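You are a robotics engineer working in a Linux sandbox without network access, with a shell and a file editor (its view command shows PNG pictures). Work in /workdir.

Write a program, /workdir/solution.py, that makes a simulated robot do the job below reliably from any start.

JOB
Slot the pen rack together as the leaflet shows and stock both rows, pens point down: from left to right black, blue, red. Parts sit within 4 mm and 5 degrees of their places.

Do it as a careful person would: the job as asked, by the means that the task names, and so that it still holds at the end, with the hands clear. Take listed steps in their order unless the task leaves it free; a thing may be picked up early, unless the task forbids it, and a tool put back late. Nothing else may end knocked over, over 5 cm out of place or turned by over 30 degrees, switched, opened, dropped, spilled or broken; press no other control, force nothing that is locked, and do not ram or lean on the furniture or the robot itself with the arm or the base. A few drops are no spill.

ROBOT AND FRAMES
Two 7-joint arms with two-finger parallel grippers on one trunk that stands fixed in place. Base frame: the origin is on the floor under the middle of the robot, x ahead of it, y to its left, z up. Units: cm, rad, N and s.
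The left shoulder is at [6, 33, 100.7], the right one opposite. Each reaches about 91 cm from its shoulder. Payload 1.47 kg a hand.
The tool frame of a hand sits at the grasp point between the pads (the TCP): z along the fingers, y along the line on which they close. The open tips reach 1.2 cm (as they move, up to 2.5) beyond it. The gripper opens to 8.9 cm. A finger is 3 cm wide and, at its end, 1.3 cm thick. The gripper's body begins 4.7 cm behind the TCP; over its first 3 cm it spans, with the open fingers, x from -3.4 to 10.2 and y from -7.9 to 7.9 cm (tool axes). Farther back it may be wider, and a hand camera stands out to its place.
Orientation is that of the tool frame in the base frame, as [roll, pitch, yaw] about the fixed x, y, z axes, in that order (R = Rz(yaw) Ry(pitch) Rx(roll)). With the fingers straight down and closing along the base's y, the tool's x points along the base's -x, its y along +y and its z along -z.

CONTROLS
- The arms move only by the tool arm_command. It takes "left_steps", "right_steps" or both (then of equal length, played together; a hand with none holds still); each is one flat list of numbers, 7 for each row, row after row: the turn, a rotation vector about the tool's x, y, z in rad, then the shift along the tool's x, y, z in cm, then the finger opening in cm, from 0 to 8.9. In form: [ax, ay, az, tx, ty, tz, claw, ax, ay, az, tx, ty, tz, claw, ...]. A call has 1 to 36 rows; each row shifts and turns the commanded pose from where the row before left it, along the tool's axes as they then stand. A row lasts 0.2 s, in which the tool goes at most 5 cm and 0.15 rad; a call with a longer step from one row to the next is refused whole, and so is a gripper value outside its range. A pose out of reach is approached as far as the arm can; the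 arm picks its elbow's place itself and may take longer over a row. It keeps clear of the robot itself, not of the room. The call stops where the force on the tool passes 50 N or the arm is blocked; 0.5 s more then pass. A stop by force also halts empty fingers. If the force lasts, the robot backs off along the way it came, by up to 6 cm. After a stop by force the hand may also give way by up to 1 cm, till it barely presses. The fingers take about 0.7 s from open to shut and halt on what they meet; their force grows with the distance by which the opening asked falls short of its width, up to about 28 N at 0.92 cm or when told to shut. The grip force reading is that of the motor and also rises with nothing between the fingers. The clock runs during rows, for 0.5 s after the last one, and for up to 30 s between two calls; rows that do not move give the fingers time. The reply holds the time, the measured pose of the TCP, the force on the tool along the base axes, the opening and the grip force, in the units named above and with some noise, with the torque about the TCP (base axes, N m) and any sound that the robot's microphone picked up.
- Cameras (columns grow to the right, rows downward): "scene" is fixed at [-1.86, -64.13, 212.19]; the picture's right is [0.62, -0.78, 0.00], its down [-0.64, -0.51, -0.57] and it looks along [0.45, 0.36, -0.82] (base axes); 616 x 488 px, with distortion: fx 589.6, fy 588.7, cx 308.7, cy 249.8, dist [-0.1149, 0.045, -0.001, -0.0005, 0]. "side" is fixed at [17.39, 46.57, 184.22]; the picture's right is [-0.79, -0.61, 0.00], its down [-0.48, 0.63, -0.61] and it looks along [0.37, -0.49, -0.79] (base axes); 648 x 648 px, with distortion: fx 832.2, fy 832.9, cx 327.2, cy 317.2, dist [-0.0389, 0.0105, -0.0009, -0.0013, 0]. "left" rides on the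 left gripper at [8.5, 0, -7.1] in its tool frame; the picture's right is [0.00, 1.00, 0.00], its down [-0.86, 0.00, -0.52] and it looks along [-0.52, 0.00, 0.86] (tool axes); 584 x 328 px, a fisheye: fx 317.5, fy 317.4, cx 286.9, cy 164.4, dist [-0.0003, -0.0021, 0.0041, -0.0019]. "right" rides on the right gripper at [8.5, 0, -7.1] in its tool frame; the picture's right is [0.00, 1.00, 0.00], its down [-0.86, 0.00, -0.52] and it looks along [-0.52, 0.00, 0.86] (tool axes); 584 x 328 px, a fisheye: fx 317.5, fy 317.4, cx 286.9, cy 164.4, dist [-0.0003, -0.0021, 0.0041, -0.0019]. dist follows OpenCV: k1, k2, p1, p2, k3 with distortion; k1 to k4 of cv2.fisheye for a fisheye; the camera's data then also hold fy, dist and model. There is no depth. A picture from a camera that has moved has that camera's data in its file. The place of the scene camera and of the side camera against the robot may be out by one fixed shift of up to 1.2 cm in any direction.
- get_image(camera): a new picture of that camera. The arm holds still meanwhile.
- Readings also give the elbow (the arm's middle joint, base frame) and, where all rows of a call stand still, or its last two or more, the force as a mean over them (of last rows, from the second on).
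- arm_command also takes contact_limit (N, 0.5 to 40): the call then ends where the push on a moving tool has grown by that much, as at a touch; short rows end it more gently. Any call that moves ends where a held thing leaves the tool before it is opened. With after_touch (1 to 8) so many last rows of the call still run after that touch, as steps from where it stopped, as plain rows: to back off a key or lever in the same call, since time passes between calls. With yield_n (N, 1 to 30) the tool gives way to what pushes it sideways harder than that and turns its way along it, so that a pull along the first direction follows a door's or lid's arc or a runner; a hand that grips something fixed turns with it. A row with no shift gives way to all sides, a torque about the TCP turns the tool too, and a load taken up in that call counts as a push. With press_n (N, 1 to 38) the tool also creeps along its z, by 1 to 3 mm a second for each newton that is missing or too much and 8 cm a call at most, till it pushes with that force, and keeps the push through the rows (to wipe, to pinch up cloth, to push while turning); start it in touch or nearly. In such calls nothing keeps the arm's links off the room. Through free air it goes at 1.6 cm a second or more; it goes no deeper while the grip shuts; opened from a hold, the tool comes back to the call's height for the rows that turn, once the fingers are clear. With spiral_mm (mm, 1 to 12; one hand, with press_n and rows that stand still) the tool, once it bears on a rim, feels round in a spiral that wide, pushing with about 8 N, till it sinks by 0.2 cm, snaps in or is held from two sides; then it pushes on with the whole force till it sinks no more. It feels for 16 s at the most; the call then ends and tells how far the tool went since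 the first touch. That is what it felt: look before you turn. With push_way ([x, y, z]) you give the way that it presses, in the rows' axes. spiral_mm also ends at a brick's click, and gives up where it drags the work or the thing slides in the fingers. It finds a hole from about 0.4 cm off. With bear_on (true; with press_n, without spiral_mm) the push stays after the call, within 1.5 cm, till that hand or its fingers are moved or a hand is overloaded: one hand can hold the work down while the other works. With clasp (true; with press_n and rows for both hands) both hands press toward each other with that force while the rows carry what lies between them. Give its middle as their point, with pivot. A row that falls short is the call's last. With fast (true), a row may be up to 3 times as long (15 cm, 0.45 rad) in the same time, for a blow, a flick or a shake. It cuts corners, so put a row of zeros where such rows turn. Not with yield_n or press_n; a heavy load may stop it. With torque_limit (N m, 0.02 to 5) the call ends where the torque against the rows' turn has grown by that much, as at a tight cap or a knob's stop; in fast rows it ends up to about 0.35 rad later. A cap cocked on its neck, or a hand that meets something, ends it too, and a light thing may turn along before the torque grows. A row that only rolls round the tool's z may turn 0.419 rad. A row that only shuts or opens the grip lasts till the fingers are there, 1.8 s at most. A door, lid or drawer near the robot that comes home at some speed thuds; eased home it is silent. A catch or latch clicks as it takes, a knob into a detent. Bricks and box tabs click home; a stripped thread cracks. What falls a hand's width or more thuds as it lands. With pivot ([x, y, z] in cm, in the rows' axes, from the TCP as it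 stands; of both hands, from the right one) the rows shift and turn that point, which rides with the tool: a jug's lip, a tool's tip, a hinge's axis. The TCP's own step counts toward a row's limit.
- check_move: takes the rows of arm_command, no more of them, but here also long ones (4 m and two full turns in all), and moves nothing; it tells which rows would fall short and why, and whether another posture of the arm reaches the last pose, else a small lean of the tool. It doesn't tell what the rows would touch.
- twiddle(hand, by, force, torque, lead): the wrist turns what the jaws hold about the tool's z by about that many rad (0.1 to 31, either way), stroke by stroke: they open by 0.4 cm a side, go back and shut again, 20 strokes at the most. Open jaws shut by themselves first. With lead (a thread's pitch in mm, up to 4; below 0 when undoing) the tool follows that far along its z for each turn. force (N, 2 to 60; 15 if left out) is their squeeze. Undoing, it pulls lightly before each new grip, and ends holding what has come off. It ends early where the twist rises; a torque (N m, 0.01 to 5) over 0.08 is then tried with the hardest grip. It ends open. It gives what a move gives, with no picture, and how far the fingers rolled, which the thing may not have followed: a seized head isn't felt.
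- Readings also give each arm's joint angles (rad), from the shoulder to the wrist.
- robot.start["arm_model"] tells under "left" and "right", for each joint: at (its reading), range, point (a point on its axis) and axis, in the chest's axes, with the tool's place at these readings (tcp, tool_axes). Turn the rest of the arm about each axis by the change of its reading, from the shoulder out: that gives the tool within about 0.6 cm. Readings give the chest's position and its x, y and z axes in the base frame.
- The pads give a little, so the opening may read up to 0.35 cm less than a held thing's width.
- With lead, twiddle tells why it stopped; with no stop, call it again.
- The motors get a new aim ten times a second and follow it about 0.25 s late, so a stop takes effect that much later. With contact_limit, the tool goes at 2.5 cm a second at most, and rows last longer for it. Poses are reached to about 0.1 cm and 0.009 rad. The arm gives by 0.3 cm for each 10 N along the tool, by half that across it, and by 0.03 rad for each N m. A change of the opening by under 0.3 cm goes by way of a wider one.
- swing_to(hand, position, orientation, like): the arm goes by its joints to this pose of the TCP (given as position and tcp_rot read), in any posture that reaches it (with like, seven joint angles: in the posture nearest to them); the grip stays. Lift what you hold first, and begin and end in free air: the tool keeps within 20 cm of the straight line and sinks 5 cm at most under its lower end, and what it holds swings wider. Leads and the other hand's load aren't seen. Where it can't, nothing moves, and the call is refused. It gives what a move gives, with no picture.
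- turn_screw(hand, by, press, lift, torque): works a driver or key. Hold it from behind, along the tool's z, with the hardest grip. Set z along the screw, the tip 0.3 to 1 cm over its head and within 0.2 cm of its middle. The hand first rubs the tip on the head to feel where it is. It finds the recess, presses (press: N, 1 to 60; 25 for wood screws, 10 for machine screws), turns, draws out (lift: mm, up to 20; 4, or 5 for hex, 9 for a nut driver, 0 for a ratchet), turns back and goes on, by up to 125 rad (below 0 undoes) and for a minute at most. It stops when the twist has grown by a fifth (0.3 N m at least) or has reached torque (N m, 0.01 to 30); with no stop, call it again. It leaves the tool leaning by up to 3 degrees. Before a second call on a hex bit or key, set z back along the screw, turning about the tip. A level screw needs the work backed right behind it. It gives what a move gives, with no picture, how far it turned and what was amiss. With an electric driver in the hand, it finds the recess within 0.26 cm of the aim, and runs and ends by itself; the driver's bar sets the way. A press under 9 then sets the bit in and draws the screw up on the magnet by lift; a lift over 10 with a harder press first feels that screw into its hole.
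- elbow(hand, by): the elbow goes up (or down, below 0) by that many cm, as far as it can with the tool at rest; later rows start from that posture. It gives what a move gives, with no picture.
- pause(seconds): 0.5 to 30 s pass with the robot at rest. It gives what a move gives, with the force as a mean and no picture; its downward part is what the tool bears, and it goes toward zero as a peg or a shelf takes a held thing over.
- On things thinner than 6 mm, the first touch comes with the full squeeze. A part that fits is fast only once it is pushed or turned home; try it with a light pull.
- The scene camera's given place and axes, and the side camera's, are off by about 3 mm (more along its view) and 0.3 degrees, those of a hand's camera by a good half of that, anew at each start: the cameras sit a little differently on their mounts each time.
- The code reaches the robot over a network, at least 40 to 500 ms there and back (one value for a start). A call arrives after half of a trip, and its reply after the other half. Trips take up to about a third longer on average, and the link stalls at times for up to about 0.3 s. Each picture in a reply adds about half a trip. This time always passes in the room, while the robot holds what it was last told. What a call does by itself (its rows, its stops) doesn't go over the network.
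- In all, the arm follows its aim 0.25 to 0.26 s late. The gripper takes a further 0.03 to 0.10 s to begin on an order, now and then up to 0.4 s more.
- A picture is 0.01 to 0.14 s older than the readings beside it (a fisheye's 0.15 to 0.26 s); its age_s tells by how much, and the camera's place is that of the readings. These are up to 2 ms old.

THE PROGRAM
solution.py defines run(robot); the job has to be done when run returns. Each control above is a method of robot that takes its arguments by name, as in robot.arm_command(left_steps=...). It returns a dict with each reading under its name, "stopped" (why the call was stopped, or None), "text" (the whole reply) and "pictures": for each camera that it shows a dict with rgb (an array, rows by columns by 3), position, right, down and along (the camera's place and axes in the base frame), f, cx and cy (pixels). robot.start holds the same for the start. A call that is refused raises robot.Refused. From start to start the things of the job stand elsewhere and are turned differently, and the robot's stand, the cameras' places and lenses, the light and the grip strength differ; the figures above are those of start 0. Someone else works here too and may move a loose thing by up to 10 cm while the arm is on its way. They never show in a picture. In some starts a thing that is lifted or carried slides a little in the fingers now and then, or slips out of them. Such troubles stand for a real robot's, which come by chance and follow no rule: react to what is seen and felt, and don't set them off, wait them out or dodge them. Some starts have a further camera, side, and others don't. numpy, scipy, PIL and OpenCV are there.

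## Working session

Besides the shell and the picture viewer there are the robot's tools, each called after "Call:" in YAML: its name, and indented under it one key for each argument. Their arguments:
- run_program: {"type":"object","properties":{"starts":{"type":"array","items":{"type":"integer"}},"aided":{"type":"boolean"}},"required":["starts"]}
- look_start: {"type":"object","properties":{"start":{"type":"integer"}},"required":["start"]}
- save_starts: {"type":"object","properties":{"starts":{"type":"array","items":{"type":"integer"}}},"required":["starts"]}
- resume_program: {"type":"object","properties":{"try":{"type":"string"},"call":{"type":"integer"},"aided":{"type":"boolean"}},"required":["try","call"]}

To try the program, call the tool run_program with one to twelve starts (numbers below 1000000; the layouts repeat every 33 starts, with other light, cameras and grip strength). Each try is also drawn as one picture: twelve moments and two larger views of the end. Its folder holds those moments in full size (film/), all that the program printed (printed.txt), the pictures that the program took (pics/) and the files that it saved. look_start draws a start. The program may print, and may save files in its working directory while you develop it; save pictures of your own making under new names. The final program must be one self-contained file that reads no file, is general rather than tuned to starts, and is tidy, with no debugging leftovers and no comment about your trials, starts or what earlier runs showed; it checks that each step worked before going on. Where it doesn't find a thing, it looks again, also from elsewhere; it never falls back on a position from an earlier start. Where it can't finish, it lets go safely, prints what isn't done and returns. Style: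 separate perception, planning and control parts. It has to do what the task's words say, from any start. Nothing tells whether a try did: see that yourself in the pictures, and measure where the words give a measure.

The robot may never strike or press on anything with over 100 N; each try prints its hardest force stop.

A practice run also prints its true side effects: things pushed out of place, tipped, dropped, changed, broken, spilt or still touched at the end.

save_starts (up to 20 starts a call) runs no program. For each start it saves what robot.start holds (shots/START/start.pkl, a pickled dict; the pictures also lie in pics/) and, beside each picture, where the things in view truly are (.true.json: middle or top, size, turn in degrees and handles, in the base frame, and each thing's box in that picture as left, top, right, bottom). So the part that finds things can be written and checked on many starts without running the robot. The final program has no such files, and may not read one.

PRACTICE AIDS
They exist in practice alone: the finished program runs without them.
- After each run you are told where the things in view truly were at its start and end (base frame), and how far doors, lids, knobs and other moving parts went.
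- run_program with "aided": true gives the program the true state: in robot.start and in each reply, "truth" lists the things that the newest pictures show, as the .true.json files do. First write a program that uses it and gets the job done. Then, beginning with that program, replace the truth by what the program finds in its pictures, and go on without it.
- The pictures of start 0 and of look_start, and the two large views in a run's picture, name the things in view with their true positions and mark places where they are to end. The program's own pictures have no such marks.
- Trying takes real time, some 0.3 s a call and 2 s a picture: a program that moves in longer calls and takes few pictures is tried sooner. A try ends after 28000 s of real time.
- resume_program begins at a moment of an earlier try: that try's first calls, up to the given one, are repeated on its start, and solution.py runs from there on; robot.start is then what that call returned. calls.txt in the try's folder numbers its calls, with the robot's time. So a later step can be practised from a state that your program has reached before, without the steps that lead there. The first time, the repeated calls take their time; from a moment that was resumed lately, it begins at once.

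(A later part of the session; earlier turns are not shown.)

```bash
cd /workdir; cat src/45_plan.py src/46_grasp.py
```

```text
# ======================================================================
# Planning: routes and viewpoints
# ======================================================================

SLIDE = 1.8                                  # how far a carried thing may slide down in the fingers unnoticed


def landmarks(body, start, goal):
    """The ends of a way, and tool poses through which it might lead."""
    nodes = [start, goal]
    for end in (start, goal):
        inward = unit((body.shoulder - end[:3, 3]) * [1, 1, 0])
        for up, back in itertools.product((3, 7, 12, 18), (0, 4, 10)):
            nodes.append(moved(end, up * Z + back * inward))
        for way, far in itertools.product((-end[:3, 2], inward, np.sign(body.shoulder[1]) * Y), (5, 12)):
            nodes.append(moved(end, far * way))
        for height, back, swivel in itertools.product((97, 106), (0, 8), (-110, -55, 0, 55, 110)):
            place = end[:3, 3] + back * inward
            lean = spin(np.cross(Z, inward), 15)
            nodes.append(shift(place[0], place[1], height) @ lean @ hand_pose((0, 0, 0), heading(-inward) + swivel))
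    for share, height in itertools.product((0.3, 0.5, 0.7), (95, 100, 106)):
        for end in (start, goal, line(start, goal, 1e3, 90)[1]):
            nodes.append(moved(end, np.append((start * (1 - share) + goal * share)[:2, 3], height) - end[:3, 3]))
    return np.array(nodes)


class Router:
    """Finds the corner poses of a way from a start to a goal."""

    def __init__(self, body, start, goal, obstacles):
        self.body, self.ends, self.obstacles = body, np.array([start, goal]), obstacles
        self.end_rooms, posture = body.rooms(self.ends, obstacles)
        self.cramped = not posture.feasible(0.1)[0]

    def room_on(self, a, b):
        """The least room on a straight leg; near the ends of the way, each box may be as tight as it is there."""
        poses = line(a, b, 1.0, 4.0)
        rooms, posture = self.body.rooms(poses, self.obstacles)
        away = np.linalg.norm(poses[:, :3, 3] - self.ends[:, None, :3, 3], axis=2)
        if not (posture.feasible(0.1) | (self.cramped & (away[0] < 3))).all():
            return -np.inf
        allowed = (self.end_rooms[:, None] - 0.1 + 0.2 * np.maximum(away - 3, 0)[..., None]).min(0)
        return rooms[rooms < allowed].min(initial=np.inf)

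    def search(self, margins, area=None):
        """A short way with the first margin of room that can be had, and that margin. The area is a set of points to stay among."""
        nodes = landmarks(self.body, *self.ends)
        if area is not None:
            spots = np.vstack([area, self.ends[:, :3, 3]])[:, :2]
            nodes = nodes[((nodes[:, :2, 3] > spots.min(0) - 4.1) & (nodes[:, :2, 3] < spots.max(0) + 4.1)).all(1)]
        rooms, posture = self.body.assess(nodes, self.obstacles, 0.1)
        angles = angles_between(nodes, nodes)
        lengths = np.hypot(np.linalg.norm(nodes[:, None, :3, 3] - nodes[:, :3, 3], axis=2), 0.3 * angles) + 6
        direct = (angles < 150) & (abs(posture.roll - posture.roll[:, None]) < 2.6)      # not round the wrist's end stop
        room_on = functools.cache(lambda a, b: self.room_on(nodes[a], nodes[b]))
        for margin in margins if rooms[1] > -0.7 else ():
            usable = (rooms >= min(margin, max(0.0, rooms[:2].min()))) | (np.arange(len(nodes)) < 2)
            costs = np.where(usable & usable[:, None] & direct, lengths, 0)
            for _ in range(1200):
                before, path = dijkstra(costs, indices=0, return_predecessors=True)[1], [1]
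                while before[path[0]] >= 0:
                    path.insert(0, before[path[0]])
                if path[0] != 0:
                    break
                blocked = next((leg for leg in sorted(map(sorted, zip(path, path[1:]))) if room_on(*leg) < margin), None)
                if blocked is None:
                    return list(nodes[path[1:]]), margin
                costs[blocked, blocked[::-1]] = 0
        raise Blocked("there is no free way for the arm")

    def improve(self, corners, margin, risk):
        """Shift corners at random, keeping each change that leaves the way free and lowers the risk summed along it."""
        def price(*poses):
            legs = [(np.linspace(a[:3, 3], b[:3, 3], 5), gap_between(a, b)) for a, b in zip(poses, poses[1:])]
            return sum(risk(points).mean() * math.hypot(distance, 0.3 * angle) for points, (distance, angle) in legs)

        path = [self.ends[0]] + corners
        for spread in np.linspace(4.0, 0.8, 240) if len(path) > 2 else ():
            index = RANDOM.integers(1, len(path) - 1)
            before, old, after = path[index - 1:index + 2]
            between = line(before, after, 1e3, 15)
            new = pose(RANDOM.choice([old, RANDOM.choice(between)])[:3, :3], old[:3, 3] + spread * RANDOM.normal(size=3))
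            if price(before, new, after) < price(before, old, after) and self.room_on(before, new) >= margin <= self.room_on(new, after):
                path[index] = new
        return path[1:]


def view_information(view, thing, others, with_mount):
    """What a picture from a view tells about the thing's pose, and about the camera's mount."""
    outline = Outline(view, thing.shape, thing.frame, others, stride=3)
    world, _, slopes = outline.linearise(thing.frame)
    rows = np.hstack([twist_slopes(world, slopes, thing.doubt[1])] + [-twist_slopes(world, slopes, view.pose)] * with_mount)
    return 3 * rows.T @ (rows * outline.weight[:, None])


def plan_viewpoints(body, camera, tool, targets, views, obstacles, with_mount, lowest):
    """Tool poses, best first, from which a hand's camera adds most to what the views tell about the targets.

    The targets map each thing to the boxes that may hide it.
    """
    centre, size = np.mean([thing.boxes.frames[:, :3, 3].mean(0) for thing in targets], 0), 6000
    outward = unit(RANDOM.normal(size=(size, 3)))
    outward[:, 2] = 0.25 + abs(outward[:, 2])
    eyes = centre + unit(outward) * (15 + np.minimum(RANDOM.exponential(10, (size, 1)), 35))
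    along = unit(unit(centre - eyes) + 0.13 * RANDOM.normal(size=(size, 3)))
    tools = frames_from(unit(np.cross(along, RANDOM.normal(size=(size, 3)))), along, eyes) @ inverse(CAMERA)
    posture = Posture(body.shoulder, tools)
    easy = posture.feasible(2.0) & (abs(posture.roll) < 2.3) & (abs(posture.twist) < 1.5)
    tools = tools[easy & (tools[:, 2, 2] < -0.3) & (tools[:, 2, 3] > lowest)][:1200]
    tools = tools[body.assess(tools, obstacles)[0] > 2.0][:130]
    doubts = np.array([gap_between(tool, option) @ np.array([0.01, 0.004]) for option in tools])
    for thing, others in targets.items():
        known = np.diag(np.concatenate([thing.doubt[0]] + [MOUNT_SPREAD] * with_mount) ** -2.0)
        known = known + sum(view_information(view, thing, others, with_mount) for view in views)
        floor = np.diag(np.tile(np.repeat([0.012, 0.0008], 3), 1 + with_mount) ** 2)      # no picture does better
        for index, option in enumerate(tools):
            gain = view_information(View(camera, option @ CAMERA, body.hand.placed(option)), thing, others, with_mount)
            doubts[index] += np.linalg.slogdet(np.linalg.inv(known + gain) + floor)[1] * (1 + (thing.grasp is not None))
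    return tools[np.argsort(doubts)]


# ======================================================================
# Planning: grasps
# ======================================================================

PAD = np.array(list(itertools.product(np.arange(-1.4, 1.5, 0.2), [0], np.arange(-0.6, 2.3, 0.2))))      # points between the pads
RISE = {SIDE: 3.5, HEADER: 3.0, PLATE: 2.5, PEN: 6.0}        # the stroke that frees a part from its stand


class Grasp:
    """A tool pose in a thing's axes, the opening on the way in, the width held, and how awkward it is.

    The pinch is the point, in the tool's axes, about which the thing could swivel between the pads.
    A regular grasp comes from the thing's top and can take it to its seat. A makeshift one comes
    from the direction given as its approach, and goes deeper than its pose where there is room.
    """

    def __init__(self, tool, opening, width, cost, pinch=(0, 0, 1.2), approach=None, deeper=0.0):
        self.tool, self.opening, self.width, self.cost, self.pinch, self.deeper = tool, opening, width, cost, shift(*pinch), deeper
        self.regular, self.approach = approach is None, Z if approach is None else approach

    def stroke(self, length):
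        """Tool poses from the grasp back along its approach."""
        return np.array([moved(self.tool, far * self.approach) for far in np.linspace(0, length, 2 + int(length / 2.5))])

    def clears(self, shape):
        """Whether the open hand keeps off the thing itself."""
        hand = Boxes.joined([finger_boxes(self.opening), PALM.grown(0.35)]).placed(moved(self.tool, -self.deeper * self.approach))
        return shape.boxes.gaps(hand.frames, hand.halves).min() > 0.1


def panel_grasps(shape, spots, azimuths, tilts, opening):
    """Pinches of an upright panel from above; broad, deep ones over its middle are best."""
    grasps = []
    for spot, azimuth, tilt in itertools.product(spots, azimuths, tilts):
        tool = hand_pose(spot, azimuth, tilt)
        touching = PAD[shape.boxes.holds(apply(tool, PAD))]
        if len(touching) > 40:
            pinch, higher = touching.mean(0), shape.boxes.holds(apply(tool, PAD) + SLIDE * Z)
            breadth, lever = np.linalg.norm(touching - pinch, axis=1).mean(), np.linalg.norm((apply(tool, pinch) - shape.middle)[:2])
            grasps.append(Grasp(tool, opening, SHEET, abs(tilt) / 80 + lever / 7 + 0.5 * (1 - len(touching) / len(PAD))
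                                + max(0, 1.1 - breadth) + 0.6 * max(0, 0.6 - higher.mean()), pinch))
    return [grasp for grasp in grasps if grasp.clears(shape)]


def plate_grasps():
    """Pinches of a level plate with the lower corners of the fingertips, from hole to hole or from a hole to an end."""
    near, far, end = COLUMN_Y[0] - HOLE / 2, COLUMN_Y[0] + HOLE / 2, PLATE_LENGTH / 2
    spans = [(-near, near, 0.0), (HOLE / 2, near, 0.3), (far, end, 0.6), (HOLE / 2, end, 0.5)]
    grasps = []
    for (low, high, cost), side, azimuth, tilt in itertools.product(spans, (1, -1), (0, 180), np.arange(17.5, 58, 2.5)):
        width, sine, cosine = high - low, math.sin(math.radians(tilt)), math.cos(math.radians(tilt))
        chord = min(HOLE - 0.16, 0.45 / (sine * cosine))             # of the corner, where it enters the hole
        corner = (shift(0, side * (low + high) / 2, SHEET / 2 - chord * sine * cosine) @ spin(Z, azimuth)
                  @ shift(chord * (sine * sine - 0.5), 0, 0) @ hand_pose((0, 0, 0), 0, tilt))
        tip = fingertip(width)
        grasps.append(Grasp(corner @ shift(1.5, 0, -tip), width + HOLE - FINGER, width, cost + abs(tilt - 32) / 50, (-1.3, 0, tip - 0.2)))
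    return grasps


def rim_grasps(shape, plane):
    """Shallow pinches of a flat part from all round its rim; the y axis of the plane stands on its faces."""
    grasps, depths = [], np.arange(-14, 0, 0.2)
    for angle, aside in itertools.product(range(0, 360, 15), np.arange(-9, 9.1, 1.5)):
        lane = shift(*shape.middle) @ plane @ spin(Y, angle) @ shift(aside)
        touching = shape.boxes.holds(apply(lane, (PAD + depths[:, None, None] * Z).reshape(-1, 3))).reshape(len(depths), -1)
        for first in np.flatnonzero(touching.sum(1) > 55)[:1]:
            tool, pinch = lane @ shift(0, 0, depths[first]), PAD[touching[first]].mean(0)
            cost = 0.2 + np.linalg.norm(apply(tool, pinch) - shape.middle) / 25
            grasps += [Grasp(tool @ spin(Z, roll), 1.7, SHEET, cost, apply(spin(Z, roll), pinch), -lane[:3, 2], 1.2) for roll in (0, 180)]
    return grasps


def edge_grasps(spots, bite):
    """Pinches across a lying thing with the very fingertips.

    Each spot is a frame on the face that lies up, with the jaws closing along its y, and the width and the cost there.
    """
    grasps = []
    for (spot, width, cost), azimuth, tilt, play in itertools.product(spots, (0, 180), (0, 15, -15, 30, -30, 45, -45, 55), (1.4, 0.7)):
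        corner = np.array([-1.5 * np.sign(tilt), 0, fingertip(width)])
        tool = spot @ hand_pose((0, 0, -bite), azimuth, tilt) @ shift(*-corner)
        grasps.append(Grasp(tool, width + play, width, cost + abs(tilt) / 90 + (1.4 - play) / 3, corner - 0.2 * Z, spot[:3, 2], 0.9))
    return grasps


GRASPS = {
    SIDE: panel_grasps(SIDE, [(x, 0, z) for x in (0.4, 1.2, 2.2, 3.2, 4.2) for z in (8.3, 8.8, 9.3, 10.3, 11.0, 11.6, 12.4)],
                       (0, 180), range(-35, 36, 5), 2.4),
    HEADER: panel_grasps(HEADER, [(0, y, z) for y in np.arange(-4.5, 4.6, 1.5) for z in (9.4, 10.3, 11.3, 12.4)],
                         (90, -90), range(-45, 46, 5), 6.0),
    PLATE: plate_grasps(),
    PEN: [Grasp(hand_pose((0, 0, z), 0, tilt) @ shift(0, 0, -1.3), 2.1, 1.1, abs(tilt - 10) / 100 + (z - 9.4) / 4)
          for z in (9.4, 10.3, 11.2, 12.2) for tilt in range(-40, 51, 5)],
}


@functools.cache
def makeshift_grasps(shape):
    """Grasps for a part that lies or leans where it fell."""
    if shape is PEN:
        spots = [(shift(0.5, 0, z) @ spin(Y, 90), 1.1, abs(z - 5) / 8) for z in (2.8, 4.0, 5.2, 6.5, 8.0, 9.5, 11.0, 12.3)]
        grasps = edge_grasps(spots, 0.7)
    elif shape is PLATE:
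        spots = [(shift(0, y, SHEET / 2) @ spin(Z, 90), PLATE_WIDTH, 0.3 - abs(y) / 25) for y in np.arange(-7.2, 7.3, 1.8)]
        grasps = edge_grasps(spots, 0.3) + rim_grasps(shape, spin(X, 90))
    elif shape is SIDE:
        low, post = SHOULDER_Z[0], SIDE_LENGTH / 2 - RISER_X
        spans = [(ROW_X[0], (low + TAB_HEIGHT) / 2, 0, low + TAB_HEIGHT, 0.0), (-6.45, low / 2, 0, low, 0.3),
                 (RISER_X + post / 2, 11.6, 90, post, 0.4)]
        spots = [(shift(x, 0, z) @ spin(X, face) @ shift(0, 0, SHEET / 2) @ spin(Z, azimuth), width, cost)
                 for x, z, azimuth, width, cost in spans for face in (90, -90)]
        grasps = edge_grasps(spots, 0.3) + rim_grasps(shape, np.eye(4))
    else:
        grasps = rim_grasps(shape, spin(Z, 90))
    return [grasp for grasp in grasps if grasp.clears(shape)]


def ways_to_take(part):
    """Turns of a part as it is gripped, each with its cost: a pen looks the same all round and a plate on both faces,
    and the closing fingers stand the header up in its slot or lean it over."""
    if part.shape is HEADER and part.carrier is not None:
        straight = pose(part.frame[:3, :3].T @ upright(part.frame)[:3, :3])
        return [(straight @ spin(Y, lean), abs(lean) / 8) for lean in (0, -2, -4, 2, 4)]
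    if part.shape is PLATE:
        return [(spin(Y, angle), 0.0) for angle in (0, 180)]
    return [(spin(Z, angle), 0.0) for angle in SPINS[part.shape]]


def with_spins(shape, frames):
    return np.array([frame @ spin(Z, angle) for frame in frames for angle in SPINS[shape]])


def rate_strokes(hand, grasps, frames, length, obstacles, least=0.05, lift=None):
    """How well each grasp suits each of the frames, all along its approach and after a lift: grasps by frames."""
    ratings = np.zeros((len(grasps), len(frames)))
    for opening in {grasp.opening for grasp in grasps}:
        chosen = [index for index, grasp in enumerate(grasps) if grasp.opening == opening]
        tools = np.array([frames[:, None] @ grasps[index].stroke(length) for index in chosen])
        if lift is not None:
            tools = np.concatenate([tools, shift(*lift / 2) @ tools[:, :, :1], shift(*lift) @ tools[:, :, :1]], 2)
        room, posture = Body(hand.shoulder, opening).assess(tools, obstacles)
        ratings[chosen] = np.where(room > least, np.minimum(room, 1.2) + posture.ease, -np.inf).reshape(tools.shape[:3]).min(2)
        for failure in hand.failures:
            ratings[chosen] -= np.maximum(1 - np.linalg.norm((tools[:, :, 0] - failure) * [2, 2, 2, 0.4], axis=(2, 3)) / 2, 0)
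    return ratings


def way_out(part, obstacles):
    """The shift by which a fallen part comes free most easily."""
    ways = np.vstack([Z, part.frame[:3, :3].T, -part.frame[:3, :3].T, unit(RANDOM.normal(size=(60, 3)) + Z)])
    ways, boxes = ways[ways[:, 2] > 0], part.boxes
    frames = np.array([[shift(*far * way) @ boxes.frames for far in (0.5, 1, 2, 3, 4.5)] for way in ways])
    return 4.5 * ways[(np.minimum(obstacles.gaps(frames, boxes.halves).min(2), 0.3).mean(1) + 0.3 * ways[:, 2]).argmax()]


class Transfer:
    """A hand that is to take a part, its grasp, the index of the way to take it, how good all that is, and the lift if it is not plain."""

    def __init__(self, hand, part, grasp, way, rating, lift=None):
        self.hand, self.part, self.grasp, self.way, self.rating, self.lift = hand, part, grasp, way, rating, lift

    @property
    def frame(self):
        """The part's pose as it is gripped, by where it is now known to be."""
        return self.part.frame @ ways_to_take(self.part)[self.way][0]

    @property
    def tool(self):
        return self.frame @ self.grasp.tool

    @property
    def approach(self):
        return self.frame[:3, :3] @ self.grasp.approach


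def plan_transfer(hand, part, goals, drop, obstacles):
    """How a hand best takes a part with a regular grasp to one of some goals, which lie at the foot of upright strokes."""
    grasps, (turns, costs), goals = GRASPS[part.shape], zip(*ways_to_take(part)), with_spins(part.shape, goals)
    taking = (rate_strokes(hand, grasps, part.frame @ turns, RISE[part.shape], obstacles) - costs) / 2 - [[grasp.cost] for grasp in grasps]
    chosen = np.argsort(-taking.max(1))[:max(1, min(np.isfinite(taking).any(1).sum(), 5000 // len(goals)))]
    placing = rate_strokes(hand, [grasps[index] for index in chosen], goals, drop, obstacles) / 2
    ratings = (taking[chosen, :, None] + placing[:, None] - angles_between(part.frame @ turns, goals) / 600).max(2)
    best, way = np.unravel_index(ratings.argmax(), ratings.shape)
    return Transfer(hand, part, grasps[chosen[best]], way, ratings.max())


def plan_rescue(hand, part, obstacles):
    """How a hand best gets hold of a fallen part in any way at all, for the other hand to take it over."""
    grasps, turns = makeshift_grasps(part.shape) + GRASPS[part.shape], [turn for turn, _ in ways_to_take(part)]
    lift = way_out(part, obstacles)
    ratings = rate_strokes(hand, grasps, part.frame @ turns, RISE[part.shape], obstacles, lift=lift) / 2 - [[grasp.cost] for grasp in grasps]
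    best, way = np.unravel_index(ratings.argmax(), ratings.shape)
    return Transfer(hand, part, grasps[best], way, ratings.max() - 0.7, lift)


def best_goal(hand, goals, costs, drop, obstacles):
    """Of some poses for the part that a hand holds, the one that it reaches best, or None."""
    part, goals = hand.load, with_spins(hand.load.shape, goals)
    held = Grasp(inverse(hand.load_in_tool), part.grasp.opening, part.grasp.width, 0.0)
    ratings = (rate_strokes(hand, [held], goals, drop, obstacles, least=-0.3)[0] - np.repeat(costs, len(SPINS[part.shape]))
               - angles_between(part.frame[None], goals)[0] / 300)
    return goals[ratings.argmax()] if ratings.max() > -np.inf else None


def second_grasps(giver, goals, drop, obstacles):
    """Transfers, best first, by which the other hand could take a part out of the giver's hand as far as both hands go."""
    part, taker, rise = giver.load, giver.other, RISE[giver.load.shape]
    turns, regular, makeshift = np.array([turn for turn, _ in ways_to_take(part)]), GRASPS[part.shape], makeshift_grasps(part.shape)
    fingers = Body(giver.shoulder, part.grasp.opening).hand.placed(inverse(giver.load_in_tool))
    holding = Boxes.joined(fingers.placed(shift(*far * part.grasp.approach)) for far in (0, rise / 2, rise))
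    placing = rate_strokes(taker, regular, with_spins(part.shape, goals[:12]), drop, obstacles).max(1) / 2
    transfers = []
    for grasp, use in zip(regular + makeshift, np.concatenate([np.maximum(placing, -1.2), np.full(len(makeshift), -1.0)])):
        hand = Body(taker.shoulder, grasp.opening).hand
        rooms = holding.gaps((turns[:, None] @ grasp.stroke(rise))[:, :, None] @ hand.frames, hand.halves).min((1, 2))
        transfers += [Transfer(taker, part, grasp, way, use - grasp.cost + min(room, 2.5) / 3) for way, room in enumerate(rooms) if room > 0.8]
    return sorted(transfers, key=lambda transfer: -transfer.rating)


def plan_handover(giver, goals, drop, obstacles, risk):
    """The pose at which a hand best holds its part out, and the transfer by which the other one takes it there."""
    part, taker, rise, size = giver.load, giver.other, RISE[giver.load.shape], 6000
    rotations = Rotation.from_quat(RANDOM.normal(size=(size, 4))).as_matrix()
    centres = RANDOM.uniform((54, -22, 82), (80, 26, 104), (size, 3))
    frames = frames_from(rotations[..., 0], rotations[..., 2], centres) @ shift(*-part.shape.middle)
    tools = frames[:, None] @ Grasp(inverse(giver.load_in_tool), 0, 0, 0, approach=part.grasp.approach).stroke(rise)
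    room, posture = giver.body().assess(tools, obstacles, 1.5)
    merits = np.where(room > 2.5, posture.ease - 0.1 * abs(posture.twist), -np.inf).reshape(tools.shape[:2]).min(1)
    merits -= risk(centres) / 20 + angles_between(giver.aim[None], tools[:, 0])[0] / 300
    frames, tools, merits = (values[np.isfinite(merits)] for values in (frames, tools, merits))
    options = []
    for transfer in second_grasps(giver, goals, drop, obstacles)[:300:5] if len(frames) else ():
        strokes = (frames @ ways_to_take(part)[transfer.way][0])[:, None] @ transfer.grasp.stroke(rise)
        room, posture = Body(taker.shoulder, transfer.grasp.opening).assess(strokes, obstacles, 1.5)
        totals = merits + np.where(room > 2.0, posture.ease - 0.1 * abs(posture.twist), -np.inf).reshape(strokes.shape[:2]).min(1)
        options += [(transfer.rating + totals[index] / 2, tools[index, 0], strokes[index], transfer) for index in np.argsort(-totals)[:8]]
    for merit, tool, stroke, transfer in sorted(options, key=lambda option: -option[0]):
        arm = Body(giver.shoulder, giver.gap).boxes(tool, giver.shoulder + Z)
        if merit > -np.inf and Body(taker.shoulder, transfer.grasp.opening).assess(stroke, arm)[0].min() > 0.8:
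            return tool, transfer
    raise Blocked(f"the hands cannot pass the {part.name} between them")


def plan_rest(hand, places, obstacles):
    """The tool pose at which a hand's load lies as low as it can on one of some places of the table."""
    load, rotations = hand.load.shape, Rotation.from_quat(RANDOM.normal(size=(3000, 4))).as_matrix()
    frames = np.array([pose(rotation) @ shift(*-load.middle) for rotation in rotations])
    heights = np.array([-load.boxes.placed(frame).lowest for frame in frames])
    frames[:, :3, 3] += RANDOM.choice(places, len(frames))[:, :3, 3] * [1, 1, 0] + np.outer(TABLE_Z + heights, Z)
    tools = frames @ inverse(hand.load_in_tool)
    return tools[np.where(hand.body().assess(tools, obstacles)[0] > 0.03, heights, np.inf).argmin()]


def line_up(home, ends, targets, lead):
    """The pose nearest to home that points a part's ends at the targets, with the leading end right on its own."""
    swing = np.cross(unit(home[:3, :3] @ (ends[0] - ends[-1])), unit(targets[0] - targets[-1]))
    frame = pose(turn(swing)) @ home
    return moved(frame, targets[lead] - apply(frame, ends[lead]))
```

```bash
cd /workdir; cat src/50_control.py; cat /tmp/ed.py; cat dev/build.py dev/tail.py
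```

```text
# ======================================================================
# Control: the hands
# ======================================================================

SHOULDERS = {"left": (6.0, 33.0, 0.0), "right": (6.0, -33.0, 0.0)}      # from the chest


class Hand:
    """One arm: its latest readings, the pose last commanded, its camera, and the thing it holds and the seat that is for."""

    def __init__(self, robot, name):
        self.robot, self.name, self.other = robot, name, None
        self.side = 1 if name == "left" else -1
        self.shoulder = np.add(robot.start["chest position"], SHOULDERS[name])
        self.load = self.errand = self.tool = None
        self.reserved = Boxes()              # room that the arm is about to need
        self.berth = 2.0                     # how far the other arm keeps off
        self.failures = []                   # tool poses at which a grasp has failed
        self.read(robot.start)
        self.aim, self.opening = self.tool, min(self.gap, WIDE_OPEN)
        picture = robot.start["pictures"][name]
        self.camera = Camera(picture)
        self.camera_offset = (self.tool @ CAMERA)[:3, 3] - picture["position"]      # pictures against readings

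    def read(self, reply):
        tool = pose(Rotation.from_euler("xyz", reply[self.name + "_tcp_rot"]).as_matrix(), reply[self.name + "_position"])
        if self.load is not None:
            self.load.frame = squared(tool @ self.load_in_tool)
        self.tool, self.gap, self.force = tool, reply[self.name + "_finger_gap"], np.array(reply[self.name + "_contact_force"])
        self.joints, self.elbow = np.array(reply[self.name + "_joint angles"]), np.array(reply[self.name + "_elbow"])

    @property
    def load_in_tool(self):
        return inverse(self.tool) @ self.load.frame

    def call(self, control, **arguments):
        try:
            reply = getattr(self.robot, control)(**arguments)
        except self.robot.Refused as refusal:
            raise Trouble(f"the {self.name} arm refused a move: {refusal}") from None
        self.read(reply)
        self.other.read(reply)
        return reply

    def body(self, sag=0.0):
        """The arm with its load, which may hang lower by the sag."""
        load = self.load and self.load.shape.boxes.placed(self.load_in_tool).swept(-sag * self.tool[2, :3])
        return Body(self.shoulder, self.gap, load)

    def boxes(self, margin=0.0):
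        """The arm and the hand as they stand, without what the hand holds."""
        return Body(self.shoulder, self.gap, margin=margin).boxes(self.tool, self.elbow)

    def let_go(self):
        """Note that the held thing is no longer in the fingers."""
        thing, self.load = self.load, None
        thing.grasp, thing.astray = None, True
        return thing

    def tool_for(self, frame):
        """The tool pose that puts the held thing at a pose."""
        return frame @ inverse(self.load_in_tool)

    def rows(self, poses):
        """The argument that takes the hand from the first pose through the others."""
        twists = [as_twist(inverse(a) @ b) for a, b in zip(poses, poses[1:])]
        return {self.name + "_steps": [float(value) for twist in twists for value in (*twist[3:], *twist[:3], self.opening)]}

    def can_pass(self, corners):
        return "would fall short" not in self.robot.check_move(**self.rows([self.aim] + corners))["text"]

    def send(self, poses, **options):
        """Play one row to each pose; returns why the arm stopped early, or None."""
        for first in range(0, len(poses), 36):
            path = [self.aim] + poses[first:first + 36]
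            stopped, self.aim = self.call("arm_command", **self.rows(path), **options)["stopped"], path[-1]
            if stopped:                      # the commanded pose stays on its line, as far along as the tool got
                along = np.concatenate([line(a, b, 0.02, 0.2) for a, b in zip(path, path[1:])])
                self.aim = min(along, key=lambda frame: gap_between(frame, self.tool) @ np.array([1, 0.02]))
            if self.load is not None and (self.gap < self.load.grasp.width - 0.35 or "left the tool" in (stopped or "")):
                lost = self.let_go()
                raise Trouble(f"the {lost.name} has left the {self.name} hand")
            if stopped:
                return stopped
        return None

    def through(self, corners, step, degrees=7.5, rests=1):
        """Row poses along straight legs through the corners, resting at each."""
        poses = [self.aim]
        for corner in corners:
            poses += list(line(poses[-1], corner, step, degrees)[1:]) + [corner] * rests
        return poses[1:]

    def go(self, *corners, step=3.0):
        """Move through free air and come to rest."""
        stopped = self.send(self.through(corners, step) + [corners[-1]])
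        if stopped:
            raise Trouble(f"the {self.name} arm {stopped}")
        if gap_between(self.tool, self.aim)[0] > 2.0:
            self.aim = self.tool
            raise Trouble(f"the {self.name} arm fell short of its goal")

    def feel(self, *corners, limit=3.0, step=0.15):
        """Move slowly and stop at a touch; returns whether there was one."""
        return bool(self.send(self.through(corners, step, 1.5, rests=0), contact_limit=limit))

    def trim(self, share):
        """Take it that a share of the gap between the commanded and the measured pose will last."""
        miss = as_twist(inverse(self.aim) @ self.tool)
        note('trim', self.tool[:3, 3] - self.aim[:3, 3], np.degrees(self.aim[:3, :3] @ miss[3:]))
        self.aim = self.aim @ as_frame(share * miss)

    def settle(self, *corners, rounds=1):
        """Creep to a nearby pose; each round averages more of the arm's error away."""
        for done in range(rounds):
            self.go(*corners[-1 if done else 0:], step=0.6)
            self.trim(0.35 if rounds == 1 else 0.8 / (done + 1))

    def grip(self, opening):
        self.opening = opening
        self.send([self.aim])

    def swing(self, target):
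        """Go to a pose by the joints, into the elbow-up posture."""
        posture, way = Posture(self.shoulder, target[None]), target[:3, 3] - self.shoulder
        like = [-self.side * math.atan2(way[1], way[0]), 0.3, 0.0, 1.6, -self.side * posture.twist[0], posture.flex[0],
                self.side * posture.roll[0]]
        reply = self.call("swing_to", hand=self.name, position=target[:3, 3].tolist(), like=[float(angle) for angle in like],
                          orientation=Rotation.from_matrix(target[:3, :3]).as_euler("xyz").tolist())
        self.aim = self.tool if reply["stopped"] else target
        if reply["stopped"]:
            raise Trouble(f"the {self.name} arm {reply['stopped']}")

    def look(self):
        picture = self.robot.get_image(camera=self.name)["pictures"][self.name]
        blocked = [hand.boxes(0.1) for hand in (self, self.other)]
        if self.load is not None and self.load.shape is PEN and self.load.grasp.regular:      # seen end on, it tells nothing sure
            blocked.append(self.load.boxes.grown(0.2))
        return View(self.camera, moved(camera_pose(picture), self.camera_offset), Boxes.joined(blocked), picture["rgb"])


def sub(f,a,b,n=1):
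    f='/workdir/src/'+f; s=open(f).read(); assert s.count(a)>=1,(f,a); open(f,'w').write(s.replace(a,b) if n==0 else s.replace(a,b,n))
def between(f,a,b,new):
    f='/workdir/src/'+f; s=open(f).read(); i=s.index(a); j=s.index(b,i) if b else len(s); open(f,'w').write(s[:i]+new+s[j:])
"""build.py [exp.py] [--replay RUN CALL] [--final]"""
import sys,glob
a=sys.argv[1:]; src=''.join(open(f).read() for f in sorted(glob.glob('/workdir/src/*.py')))
if '--final' in a: open('/workdir/solution.py','w').write(src.rstrip()+'\n'); sys.exit()
rep=()
if '--replay' in a: i=a.index('--replay'); rep=(f'/workdir/runs/{a[i+1]}/log.pkl',int(a[i+2])); a=a[:i]+a[i+3:]
out='/workdir/solution.py'
if '--out' in a: i=a.index('--out'); out=a[i+1]; a=a[:i]+a[i+2:]
open(out,'w').write(src+''.join(open(f).read()+'\n' for f in a)+f'REPLAY={rep!r}\n'+open('/workdir/dev/tail.py').read())
# ---------------------------------------------------------------- development harness
import pickle, time, sys, traceback, os
np.set_printoptions(precision=2, suppress=True, linewidth=170)
class EndOfLog(BaseException): pass
class Recorder:
    def __init__(s, robot, replay=None, upto=0):
        s.robot=robot; s.Refused=robot.Refused if robot else type('Refused',(Exception,),{})
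        s.old=pickle.load(open(replay,'rb'))[:upto+1] if replay else []
        s.start=s.old[0][2] if s.old else robot.start
        s.log=[('start',{},s.start)]; s.time=0; s.truth=s.start.get('truth')
    def __getattr__(s,n):
        def f(**k):
            i=len(s.log)
            if i<len(s.old):
                m,k0,o=s.old[i]
                if m!=n or k0.keys()!=k.keys(): raise EndOfLog(f'replay differs at {i}: {m} {list(k0)} vs {n} {list(k)}')
                if 'refused' in o: s.log.append((n,k,o)); raise s.Refused(o['refused'])
            else:
                if s.robot is None: raise EndOfLog('end')
                try: o=getattr(s.robot,n)(**k)
                except s.Refused as e:
                    s.log.append((n,k,{'refused':str(e)})); raise
            s.log.append((n,k,o)); s.time=o.get('time',s.time)
            if 'truth' in o: s.truth=o['truth']
            return o
        return f
REC=None
NOTES=None
def note(*a):
    print(f'[{len(REC.log)-1} {REC.time:.0f}s]',*a,file=NOTES or sys.stdout,flush=True)
def rpy(F): return np.r_[F[:3,3],Rotation.from_matrix(F[:3,:3]).as_euler('xyz',degrees=True)]
def tw(F): t=as_twist(F); return np.r_[t[:3],np.degrees(t[3:])]
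def extra(o): return ' | '.join(l for l in o['text'].split('\n') if not l.startswith(('left_','right_','time','chest','left joints','right joints')))[:400]
_call=Hand.call
def call(self,control,**k):
    o=_call(self,control,**k); opts={a:b for a,b in k.items() if not a.endswith('_steps') and control=='arm_command'}
    if opts or o.get('stopped') or extra(o) or VERBOSE: note(self.name[0],control[:5],opts,self.tool[:3,3],'F',self.force,'gap',self.gap,extra(o))
    return o
Hand.call=call
VERBOSE=False
_run=globals().get('main_run') or run
def run(robot,replay=REPLAY):
    global REC,NOTES
    if robot: NOTES=open('notes.txt','w')
    REC=Recorder(robot,*replay); t=time.process_time()
    try: _run(REC)
    except EndOfLog as e: print('ENDOFLOG',e)
    except Exception: traceback.print_exc(file=NOTES or sys.stdout); print(traceback.format_exc()[-300:])
    finally:
        note('cpu',round(time.process_time()-t))
        if robot: pickle.dump(REC.log,open('log.pkl','wb'))
```

```bash
cd /workdir; cat src/60_job.py
```

```text
# ======================================================================
# The job
# ======================================================================

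# Where to try in turn against an opening as seen, in cm along the base's x and y.
PROBES = [(0, 0), (0, 0), (0, 0.05), (0, -0.05), (0.06, 0), (0, 0.1), (0, -0.1), (-0.06, 0), (0, 0.15), (0, -0.15),
          (0.12, 0.04), (-0.12, -0.04), (0, 0.2), (0, -0.2)]
POISED, CAUGHT, ENGAGED = -0.27, 0.35, 0.6   # depths of an end that is just over its opening, just in it and safely in it
HANDY = 0.4                                  # the least rating of a transfer that can be relied on
MOST_TROUBLES = 4


class Job:
    def __init__(self, robot):
        self.hands = Hand(robot, "left"), Hand(robot, "right")
        self.hands[0].other, self.hands[1].other = self.hands[::-1]
        self.scene, self.calibrated, self.seen_from = Scene(), False, []

    # -------------------------------------------------- getting about

    def obstacles(self, hand):
        return Boxes.joined([self.scene.obstacles(hand.load), hand.other.boxes().grown(2.0), hand.other.reserved])

    def route(self, hand, goal):
        """A load stays low over the work place, away from the table's front edge, and with room under it to slide."""
        obstacles, area = self.obstacles(hand), np.array([stand.frame[:3, 3] for stand in self.scene.stands.values()])
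        for sag, margins in ((SLIDE, (1.5, 0.8)), (SLIDE / 2, (0.8,)), (0, (0.8, 0.3))) if hand.load else ():
            router, hanging = Router(hand.body(sag), hand.aim, goal, obstacles), hand.tool[2, 3] - hand.load.boxes.lowest
            with contextlib.suppress(Blocked):
                return router.improve(*router.search(margins, area), lambda points: self.scene.risk_at(points - hanging * Z))
            note('no route with sag', sag)
        return Router(hand.body(), hand.aim, goal, obstacles).search((3.0, 1.8, 0.8, 0.3))[0]

    def travel(self, hand, goal):
        route = self.route(hand, goal)
        if not hand.can_pass(route):
            raise Blocked(f"the {hand.name} arm cannot follow its route")
        hand.go(*route, step=4.5 if hand.load is None else 2.5)
        hand.trim(0.7)
        note(hand.name[0], 'travel', len(route), rpy(hand.tool), 'q', hand.joints)

    def above(self, hand, tool, most=SLIDE + 0.8):
        """The pose as far over a tool pose, up to a limit, as the hand can go straight."""
        steps = np.array([moved(tool, up * Z) for up in np.linspace(0, most, 7)])
        room = hand.body().assess(steps, self.obstacles(hand), 0.3)[0]
        return steps[max(0, np.cumprod(room > min(room[0] - 0.15, 0.3)).sum() - 1)]

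    def park(self, hand, yielding=True):
        """Take a hand up and back, and its elbow to the top; if the other arm is in the way, that goes first."""
        home = hand_pose((41, hand.side * 42, 111), 0)
        try:
            if gap_between(hand.aim, home)[0] > 1.0:
                self.travel(hand, home)
        except Blocked:
            if not yielding:
                raise
            self.park(hand.other, False)
            self.travel(hand, home)
        if abs(hand.joints[2]) > 0.3 and hand.load is None:
            hand.swing(home)
            note('swung', hand.joints)

    def wake(self):
        """Bring both hands from wherever they start to above the table."""
        for hand in self.hands:
            hand.opening = WIDE_OPEN
            above = moved(hand.aim, max(0, 111 - hand.aim[2, 3]) * Z)
            hand.go(above, pose(above[:3, :3], (50, hand.side * 30, 111)), step=4.5)
            hand.swing(hand_pose((63, hand.side * 19, 108), 0, 25))

    def withdraw(self, hand):
        """After trouble, take a hand gently straight up until it is clear of everything."""
        if hand.load is None and hand.opening == 0:
            hand.grip(hand.gap + 0.3)
        steps = np.array([moved(hand.aim, up * Z) for up in np.arange(0, 9, 0.5)])
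        room = hand.body().assess(steps, self.obstacles(hand), 0.1)[0]
        target = steps[np.minimum(room, 1.0).argmax()]
        if gap_between(hand.aim, target)[0] > 0.1:
            hand.feel(target, limit=8.0, step=0.3)

    # -------------------------------------------------- looking

    def nearest_hand(self, thing):
        return min(self.hands, key=lambda hand: np.linalg.norm(thing.frame[:3, 3] - hand.shoulder))

    def overview(self):
        """Pictures of the whole work place, each time from a little elsewhere."""
        views = []
        for hand in self.hands:
            for x, y, azimuth, tilt in ((63, 19, 0, 25), (68, 31, -25, 48)):
                offset = RANDOM.uniform((-3, -1, 0), (1, 3, 3)) * bool(self.scene.views) + 3 * Z * (hand.load is not None)
                with contextlib.suppress(Blocked):
                    self.travel(hand, hand_pose(((x, y, 108) + offset) * [1, hand.side, 1], hand.side * azimuth, tilt))
                views.append(hand.look())
        return views

    def survey(self):
        views = self.overview()
        self.scene.survey(views)
        if any(hand.load is not None for hand in self.hands):
            return
        stores = [self.scene.stands[HOLDER], self.scene.stands[PEN_BLOCK]]
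        for stand in stores:
            self.scene.take_stock(stand, views)
        if not self.calibrated:
            self.calibrate()
        for stand in stores:
            parts, hand = self.scene.carried_by(stand), self.nearest_hand(stand)
            if parts:
                self.park(hand.other)
                closer = views + self.inspect(hand, parts, 2, views)
                self.scene.take_stock(stand, closer)
                self.scene.confirm(stand, closer)

    def inspect(self, hand, things, count=1, known=(), with_mount=False, lowest=91.0):
        """Pictures from the places where the hand's camera adds most to what the known views tell about the things."""
        targets, views = {thing: Boxes.joined([self.scene.boxes(thing), hand.other.boxes()]) for thing in things}, []
        for _ in range(count):
            options = plan_viewpoints(hand.body(), hand.camera, hand.aim, targets, [*known, *views], self.obstacles(hand), with_mount, lowest)
            for option in options[:12]:
                with contextlib.suppress(Blocked):
                    self.travel(hand, option)
                    break
                note('blocked', rpy(option))
            views.append(hand.look())
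        return views

    def calibrate(self):
        """Find how each hand's camera sits on its mount, from pictures of the base from all round."""
        base, views = self.scene.base, []
        for hand in self.hands:
            self.park(hand.other)
            views += self.inspect(hand, [base], 3, with_mount=True)
        cameras = [hand.camera for hand in self.hands]
        errors, fit = [camera.error for camera in cameras], Fit(BASE, base.frame, views, STANDING, self.scene.boxes(base), free=cameras)
        note('calib', rpy(fit.frame), fit.hits, fit.counts, [tw(hand.camera.error) for hand in self.hands])
        if fit.support < CLEARLY_SEEN:
            cameras[0].error, cameras[1].error = errors
            raise Trouble("the base is not where it was")
        self.scene.relocate(base, fit.frame)
        self.calibrated = True

    # -------------------------------------------------- taking and putting down

    def best_transfer(self, parts, goals, drop, extra=Boxes(), without=()):
        return max((Transfer(hand, part, goals, drop, Boxes.joined([extra, self.scene.obstacles(part, *without)]))
                    for part in parts for hand in self.hands), key=lambda transfer: transfer.rating)

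    def pick(self, transfer, errand):
        hand, part, grasp, rise = transfer.hand, transfer.part, transfer.grasp, RISE[transfer.part.shape]
        note('pick', part.name, hand.name, round(transfer.rating, 2), rpy(grasp.tool), grasp.width)
        if transfer.rating == -np.inf:
            raise Trouble(f"no hand can take the {part.name} to its place")
        self.park(hand.other)
        if abs(hand.joints[2]) > 0.6:
            self.park(hand)
        views = self.inspect(hand, [part])
        self.measure_loose(part, views)
        hand.grip(grasp.opening)
        self.travel(hand, moved(transfer.tool, (rise + 1.5 * (part.shape is SIDE)) * Z))
        self.measure_loose(part, views + [hand.look()])
        goal = transfer.tool
        up = Z if part.shape is PLATE else (goal @ inverse(grasp.tool))[:3, 2]
        if part.shape is PLATE:
            hand.settle(moved(goal, 0.8 * Z), rounds=3)
        else:
            hand.settle(moved(goal, (hand.aim[2, 3] - goal[2, 3]) * up))
        hand.feel(goal, step=0.1 if part.shape is PLATE else 0.45)
        note('at', tw(inverse(goal) @ hand.tool))
        if hand.tool[2, 3] - goal[2, 3] > (0.25 if part.shape is PLATE else 0.5):
            raise Trouble(f"the fingers met something on the way to the {part.name}")
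        hand.grip(0.0)
        note('gripped', hand.gap, hand.force, tw(inverse(goal) @ hand.tool))
        if abs(hand.gap - grasp.width) > 0.3:
            hand.grip(grasp.opening)
            raise Trouble(f"the fingers did not close on the {part.name}")
        offset = as_twist(inverse(hand.tool @ grasp.pinch) @ goal @ grasp.pinch) * [1, 0, 1, 0, 1, 0]      # the pads centre the rest
        part.frame = hand.tool @ grasp.pinch @ as_frame(offset) @ inverse(grasp.tool @ grasp.pinch)
        part.carrier, part.grasp, hand.errand = None, grasp, errand
        hand.hold(part)
        lifted = moved(hand.aim, rise * up)
        hand.go(lifted, self.above(hand, lifted), step=0.8)
        if part.shape is not PEN:
            self.measure_load(hand, [hand.look()])

    def measure_loose(self, part, views):
        """Make sure of a part that is to be taken, and of the stand that it is in."""
        if part.carrier is not None:
            self.scene.confirm(part.carrier, views, needed=False)
        self.scene.confirm(part, views)
        if part.shape is PEN and pen_colour(part.frame, views, self.scene.boxes(part)) not in (part.colour, None):
            raise Trouble(f"the pen is not {part.colour} after all")

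    def measure_load(self, hand, views):
        self.scene.confirm(hand.load, views)
        hand.hold(hand.load)

    def release(self, hand):
        """Open the fingers and take them up and away."""
        opening, part = hand.load.grasp.opening, hand.let_go()
        hand.grip(opening)
        hand.go(moved(hand.aim, 0.8 * Z), step=0.2)
        hand.go(moved(hand.aim, (2.0 if part.shape is PLATE else 4.0) * Z), step=1.0)

    def standing_sides(self):
        return Boxes.joined(SIDE.boxes.placed(self.scene.base.frame @ seat.frame) for seat in STEPS[0])

    def handy_places(self, plate):
        """Places on the bare table from which a plate can go to either seat once the side panels stand, and their costs."""
        base, places, grasps = self.scene.base.frame, self.scene.bare_places(), GRASPS[PLATE]
        later, ratings = Boxes.joined([self.standing_sides(), self.scene.obstacles(plate)]), np.full(len(places), -np.inf)
        for hand in self.hands:
            placing = np.min([rate_strokes(hand.shoulder, grasps, with_spins(PLATE, [base @ seat.frame]), seat.hover, later).max(1)
                              for seat in STEPS[1]], 0) / 2 - [grasp.cost for grasp in grasps]
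            easy = np.argsort(-placing)[:12:3]
            taking = rate_strokes(hand.shoulder, [grasps[index] for index in easy], with_spins(PLATE, places), RISE[PLATE], later)
            ratings = np.maximum(ratings, (taking / 2 + placing[easy, None]).reshape(len(easy), -1, 2).max((0, 2)))
        costs = np.linalg.norm(places[:, :3, 3] - base[:3, 3], axis=1) / 50 - ratings
        best = np.argsort(costs)[:min(250, (ratings > HANDY + 0.15).sum())]
        return places[best], costs[best]

    def plate_to_stage(self):
        """A transfer to a handier place for a plate that the side panels would put out of reach, or None."""
        sides, base = self.scene.loose(SIDE), self.scene.base.frame
        for plate in sorted(self.scene.loose(PLATE), key=lambda plate: -plate.frame[0, 3]):
            rating = min(self.best_transfer([plate], [base @ seat.frame], seat.hover, self.standing_sides(), sides).rating
                         for seat in STEPS[1])
            note('later', rpy(plate.frame), round(rating, 2))
            places = self.handy_places(plate)[0] if rating < HANDY else ()
            if len(places):
                transfer = self.best_transfer([plate], places, RISE[PLATE])
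                if transfer.rating > rating:
                    return transfer
        return None

    def lay_down(self, hand):
        """Put the held plate on the bare table."""
        plate = hand.load
        goal = best_goal(hand, *self.handy_places(plate), RISE[PLATE], self.scene.obstacles(plate))
        self.travel(hand, self.above(hand, hand.tool_for(moved(goal, RISE[PLATE] * Z))))
        self.measure_load(hand, [hand.look()])
        hand.feel(hand.tool_for(moved(goal, 0.7 * Z)), step=0.45)
        hand.feel(hand.tool_for(moved(goal, -0.3 * Z)), step=0.12)
        note('laid', rpy(plate.frame))
        if plate.frame[2, 3] - goal[2, 3] > 0.4:
            raise Trouble("the plate met something on its way to the table")
        plate.frame = upright(plate.frame, TABLE_Z + SHEET / 2)
        self.release(hand)
        self.scene.confirm(plate, [hand.look()], needed=False)

    def fetch(self, seats):
        """Pick up the part for the seat that is hardest to fill; before the side panels, the plates that must make way."""
        staging = self.plate_to_stage() if seats == STEPS[0] else None
        if staging is not None:
            return self.pick(staging, None)
        transfers = {}
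        for seat in seats:
            parts = self.scene.loose(seat.shape, seat.colour)
            if not parts:
                raise Trouble(f"no part for the {seat.name} is to be seen")
            transfers[seat] = self.best_transfer(parts, [self.scene.base.frame @ seat.frame], seat.hover)
        seat = min(seats, key=lambda seat: transfers[seat].rating)
        return self.pick(transfers[seat], seat)

    # -------------------------------------------------- putting parts in

    def measure_rack(self, hand, seat, anew):
        """Look with both hands at the held part and at the way into its seat; if asked, the free hand finds a new place first."""
        rack, views = [self.scene.part_in(guide) for guide in seat.guides if guide] or [self.scene.base], [hand.look()]
        if anew:
            self.seen_from += self.inspect(hand.other, [hand.load] + rack, 1, views + self.seen_from, lowest=82.0)
        views.append(self.seen_from[-1] if anew else hand.other.look())
        self.scene.measure_rack(views)
        self.measure_load(hand, views)

    def peck(self, hand, seat, turned, depths, probe):
        """Try to get the first end of the held part that is still out into its opening."""
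        home, lead, ends = self.scene.base.frame @ seat.frame, int((depths < CAUGHT).argmax()), apply(inverse(turned), seat.ends)
        targets, order = self.scene.mouths(seat), np.arange(len(ends))
        inward = (-0.4, 0.04)[lead] * (seat.shape is SIDE)       # a corner first finds the groove well short of its end
        targets[lead:] += home[:3, :3] @ (PROBES[probe] + (0,) + inward * X)
        start = np.where(order < lead, np.minimum(depths, ENGAGED), max(seat.entry - seat.clear, min(depths[lead], 0)) + POISED)
        start = start + (order > lead) * (POISED - ENGAGED)
        finish = np.where(order > lead, POISED, ENGAGED)
        above, inside = (hand.tool_for(line_up(home @ turned, ends, targets - np.outer(each, Z), lead)) for each in (start, finish))
        if probe:
            hand.trim(0.25)
        hand.settle(*[moved(hand.aim, 0.15 * Z)] * (probe > 0), above, rounds=1 if probe or lead else 3)
        hand.feel(inside, limit=2.0, step=0.25 if seat.shape is PEN else 0.07)
        note('peck', lead, probe, (apply(hand.load.frame, ends) - self.scene.mouths(seat)).dot(home[:3, :3]).ravel(), hand.force)

    def push_home(self, hand, seat, turned, limit):
        home = self.scene.base.frame @ seat.frame @ turned
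        if hand.load.frame[2, 3] - home[2, 3] > 0.6:
            hand.feel(hand.tool_for(moved(home, 0.4 * Z)), limit=limit, step=0.3 if seat.shape is PEN else 0.15)
        hand.feel(hand.tool_for(moved(home, -0.4 * Z)), limit=limit, step=0.1)
        note('home', limit, tw(inverse(home) @ hand.load.frame), hand.force)

    def insert(self, hand, seat, turned):
        """Lower the held part into its seat, one end after the other, looking before each move."""
        part = hand.load
        ends, probes, limits = apply(inverse(turned), seat.ends), [0] * len(seat.ends), [3.0, 5.0, 8.0, 12.0]
        for attempt in range(30):
            self.measure_rack(hand, seat, anew=attempt % 7 == 6)
            depths = (self.scene.mouths(seat) - apply(part.frame, ends))[:, 2]
            lead = int((depths < CAUGHT).argmax())
            note('depths', depths)
            if depths.min() > seat.entry - 0.3 and len(limits) < 4:
                return
            if depths.min() >= CAUGHT and limits:
                self.push_home(hand, seat, turned, limits.pop(0))
            elif depths.min() < CAUGHT and probes[lead] < len(PROBES):
                self.peck(hand, seat, turned, depths, probes[lead])
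                probes[lead] += 1
            else:
                break
        raise Trouble(f"the {seat.name} does not go in")

    def fill(self, hand, seat):
        part, home = hand.load, self.scene.base.frame @ seat.frame
        goal = best_goal(hand, [home], [0.0], seat.hover, self.scene.obstacles(part))
        self.park(hand.other)
        self.travel(hand, self.above(hand, hand.tool_for(moved(goal, seat.hover * Z))))
        hand.reserved, self.seen_from = hand.boxes(0.5).swept((goal - part.frame)[2, 3] * Z).grown(0.5), []
        try:
            self.measure_rack(hand, seat, anew=True)
            home = self.scene.base.frame @ seat.frame
            goal = min(with_spins(part.shape, [home]), key=lambda frame: gap_between(frame, part.frame)[1])
            hover = hand.tool_for(moved(goal, seat.hover * Z))
            hand.go(moved(hover, max(0.0, hand.aim[2, 3] - hover[2, 3]) * Z), hover, step=1.0)
            self.insert(hand, seat, inverse(home) @ goal)
        finally:
            hand.reserved = Boxes()
        part.carrier, part.seat, part.place = self.scene.base, seat, seat.frame @ inverse(home) @ goal
        self.release(hand)
        views = [each.look() for each in self.hands]
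        self.scene.measure_rack(views)
        self.scene.measure(part, views, UNSEATED)
        note('SEATED', seat.name, *self.scene.misfit(part, seat))

    # -------------------------------------------------- the whole job

    def build(self):
        while self.scene.open_seats():
            hand = next((hand for hand in self.hands if hand.load is not None), None)
            if hand is None:
                self.fetch(self.scene.open_seats())
            elif hand.errand is None:
                self.lay_down(hand)
            else:
                self.fill(hand, hand.errand)

    def audit(self):
        """Look the rack over from both sides."""
        parts, views = self.scene.carried_by(self.scene.base), []
        for hand in self.hands:
            self.park(hand.other)
            views += self.inspect(hand, parts, 2, views)
        self.scene.measure_rack(views)
        for part in parts:
            seen = self.scene.measure(part, views, UNSEATED)
            note('AUDIT', part.seat.name, seen, *self.scene.misfit(part, part.seat), part.colour and pen_colour(part.frame, views, self.scene.boxes(part)))

    def work(self):
        self.wake()
        for _ in range(MOST_TROUBLES):
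            try:
                for hand in self.hands:
                    self.withdraw(hand)
                self.survey()
                self.build()
                self.audit()
                break
            except Trouble as trouble:
                note('TROUBLE', trouble)
                print(f"Trouble: {trouble}. Looking again.")
        for hand in self.hands:
            self.park(hand)


def run(robot):
    Job(robot).work()
```

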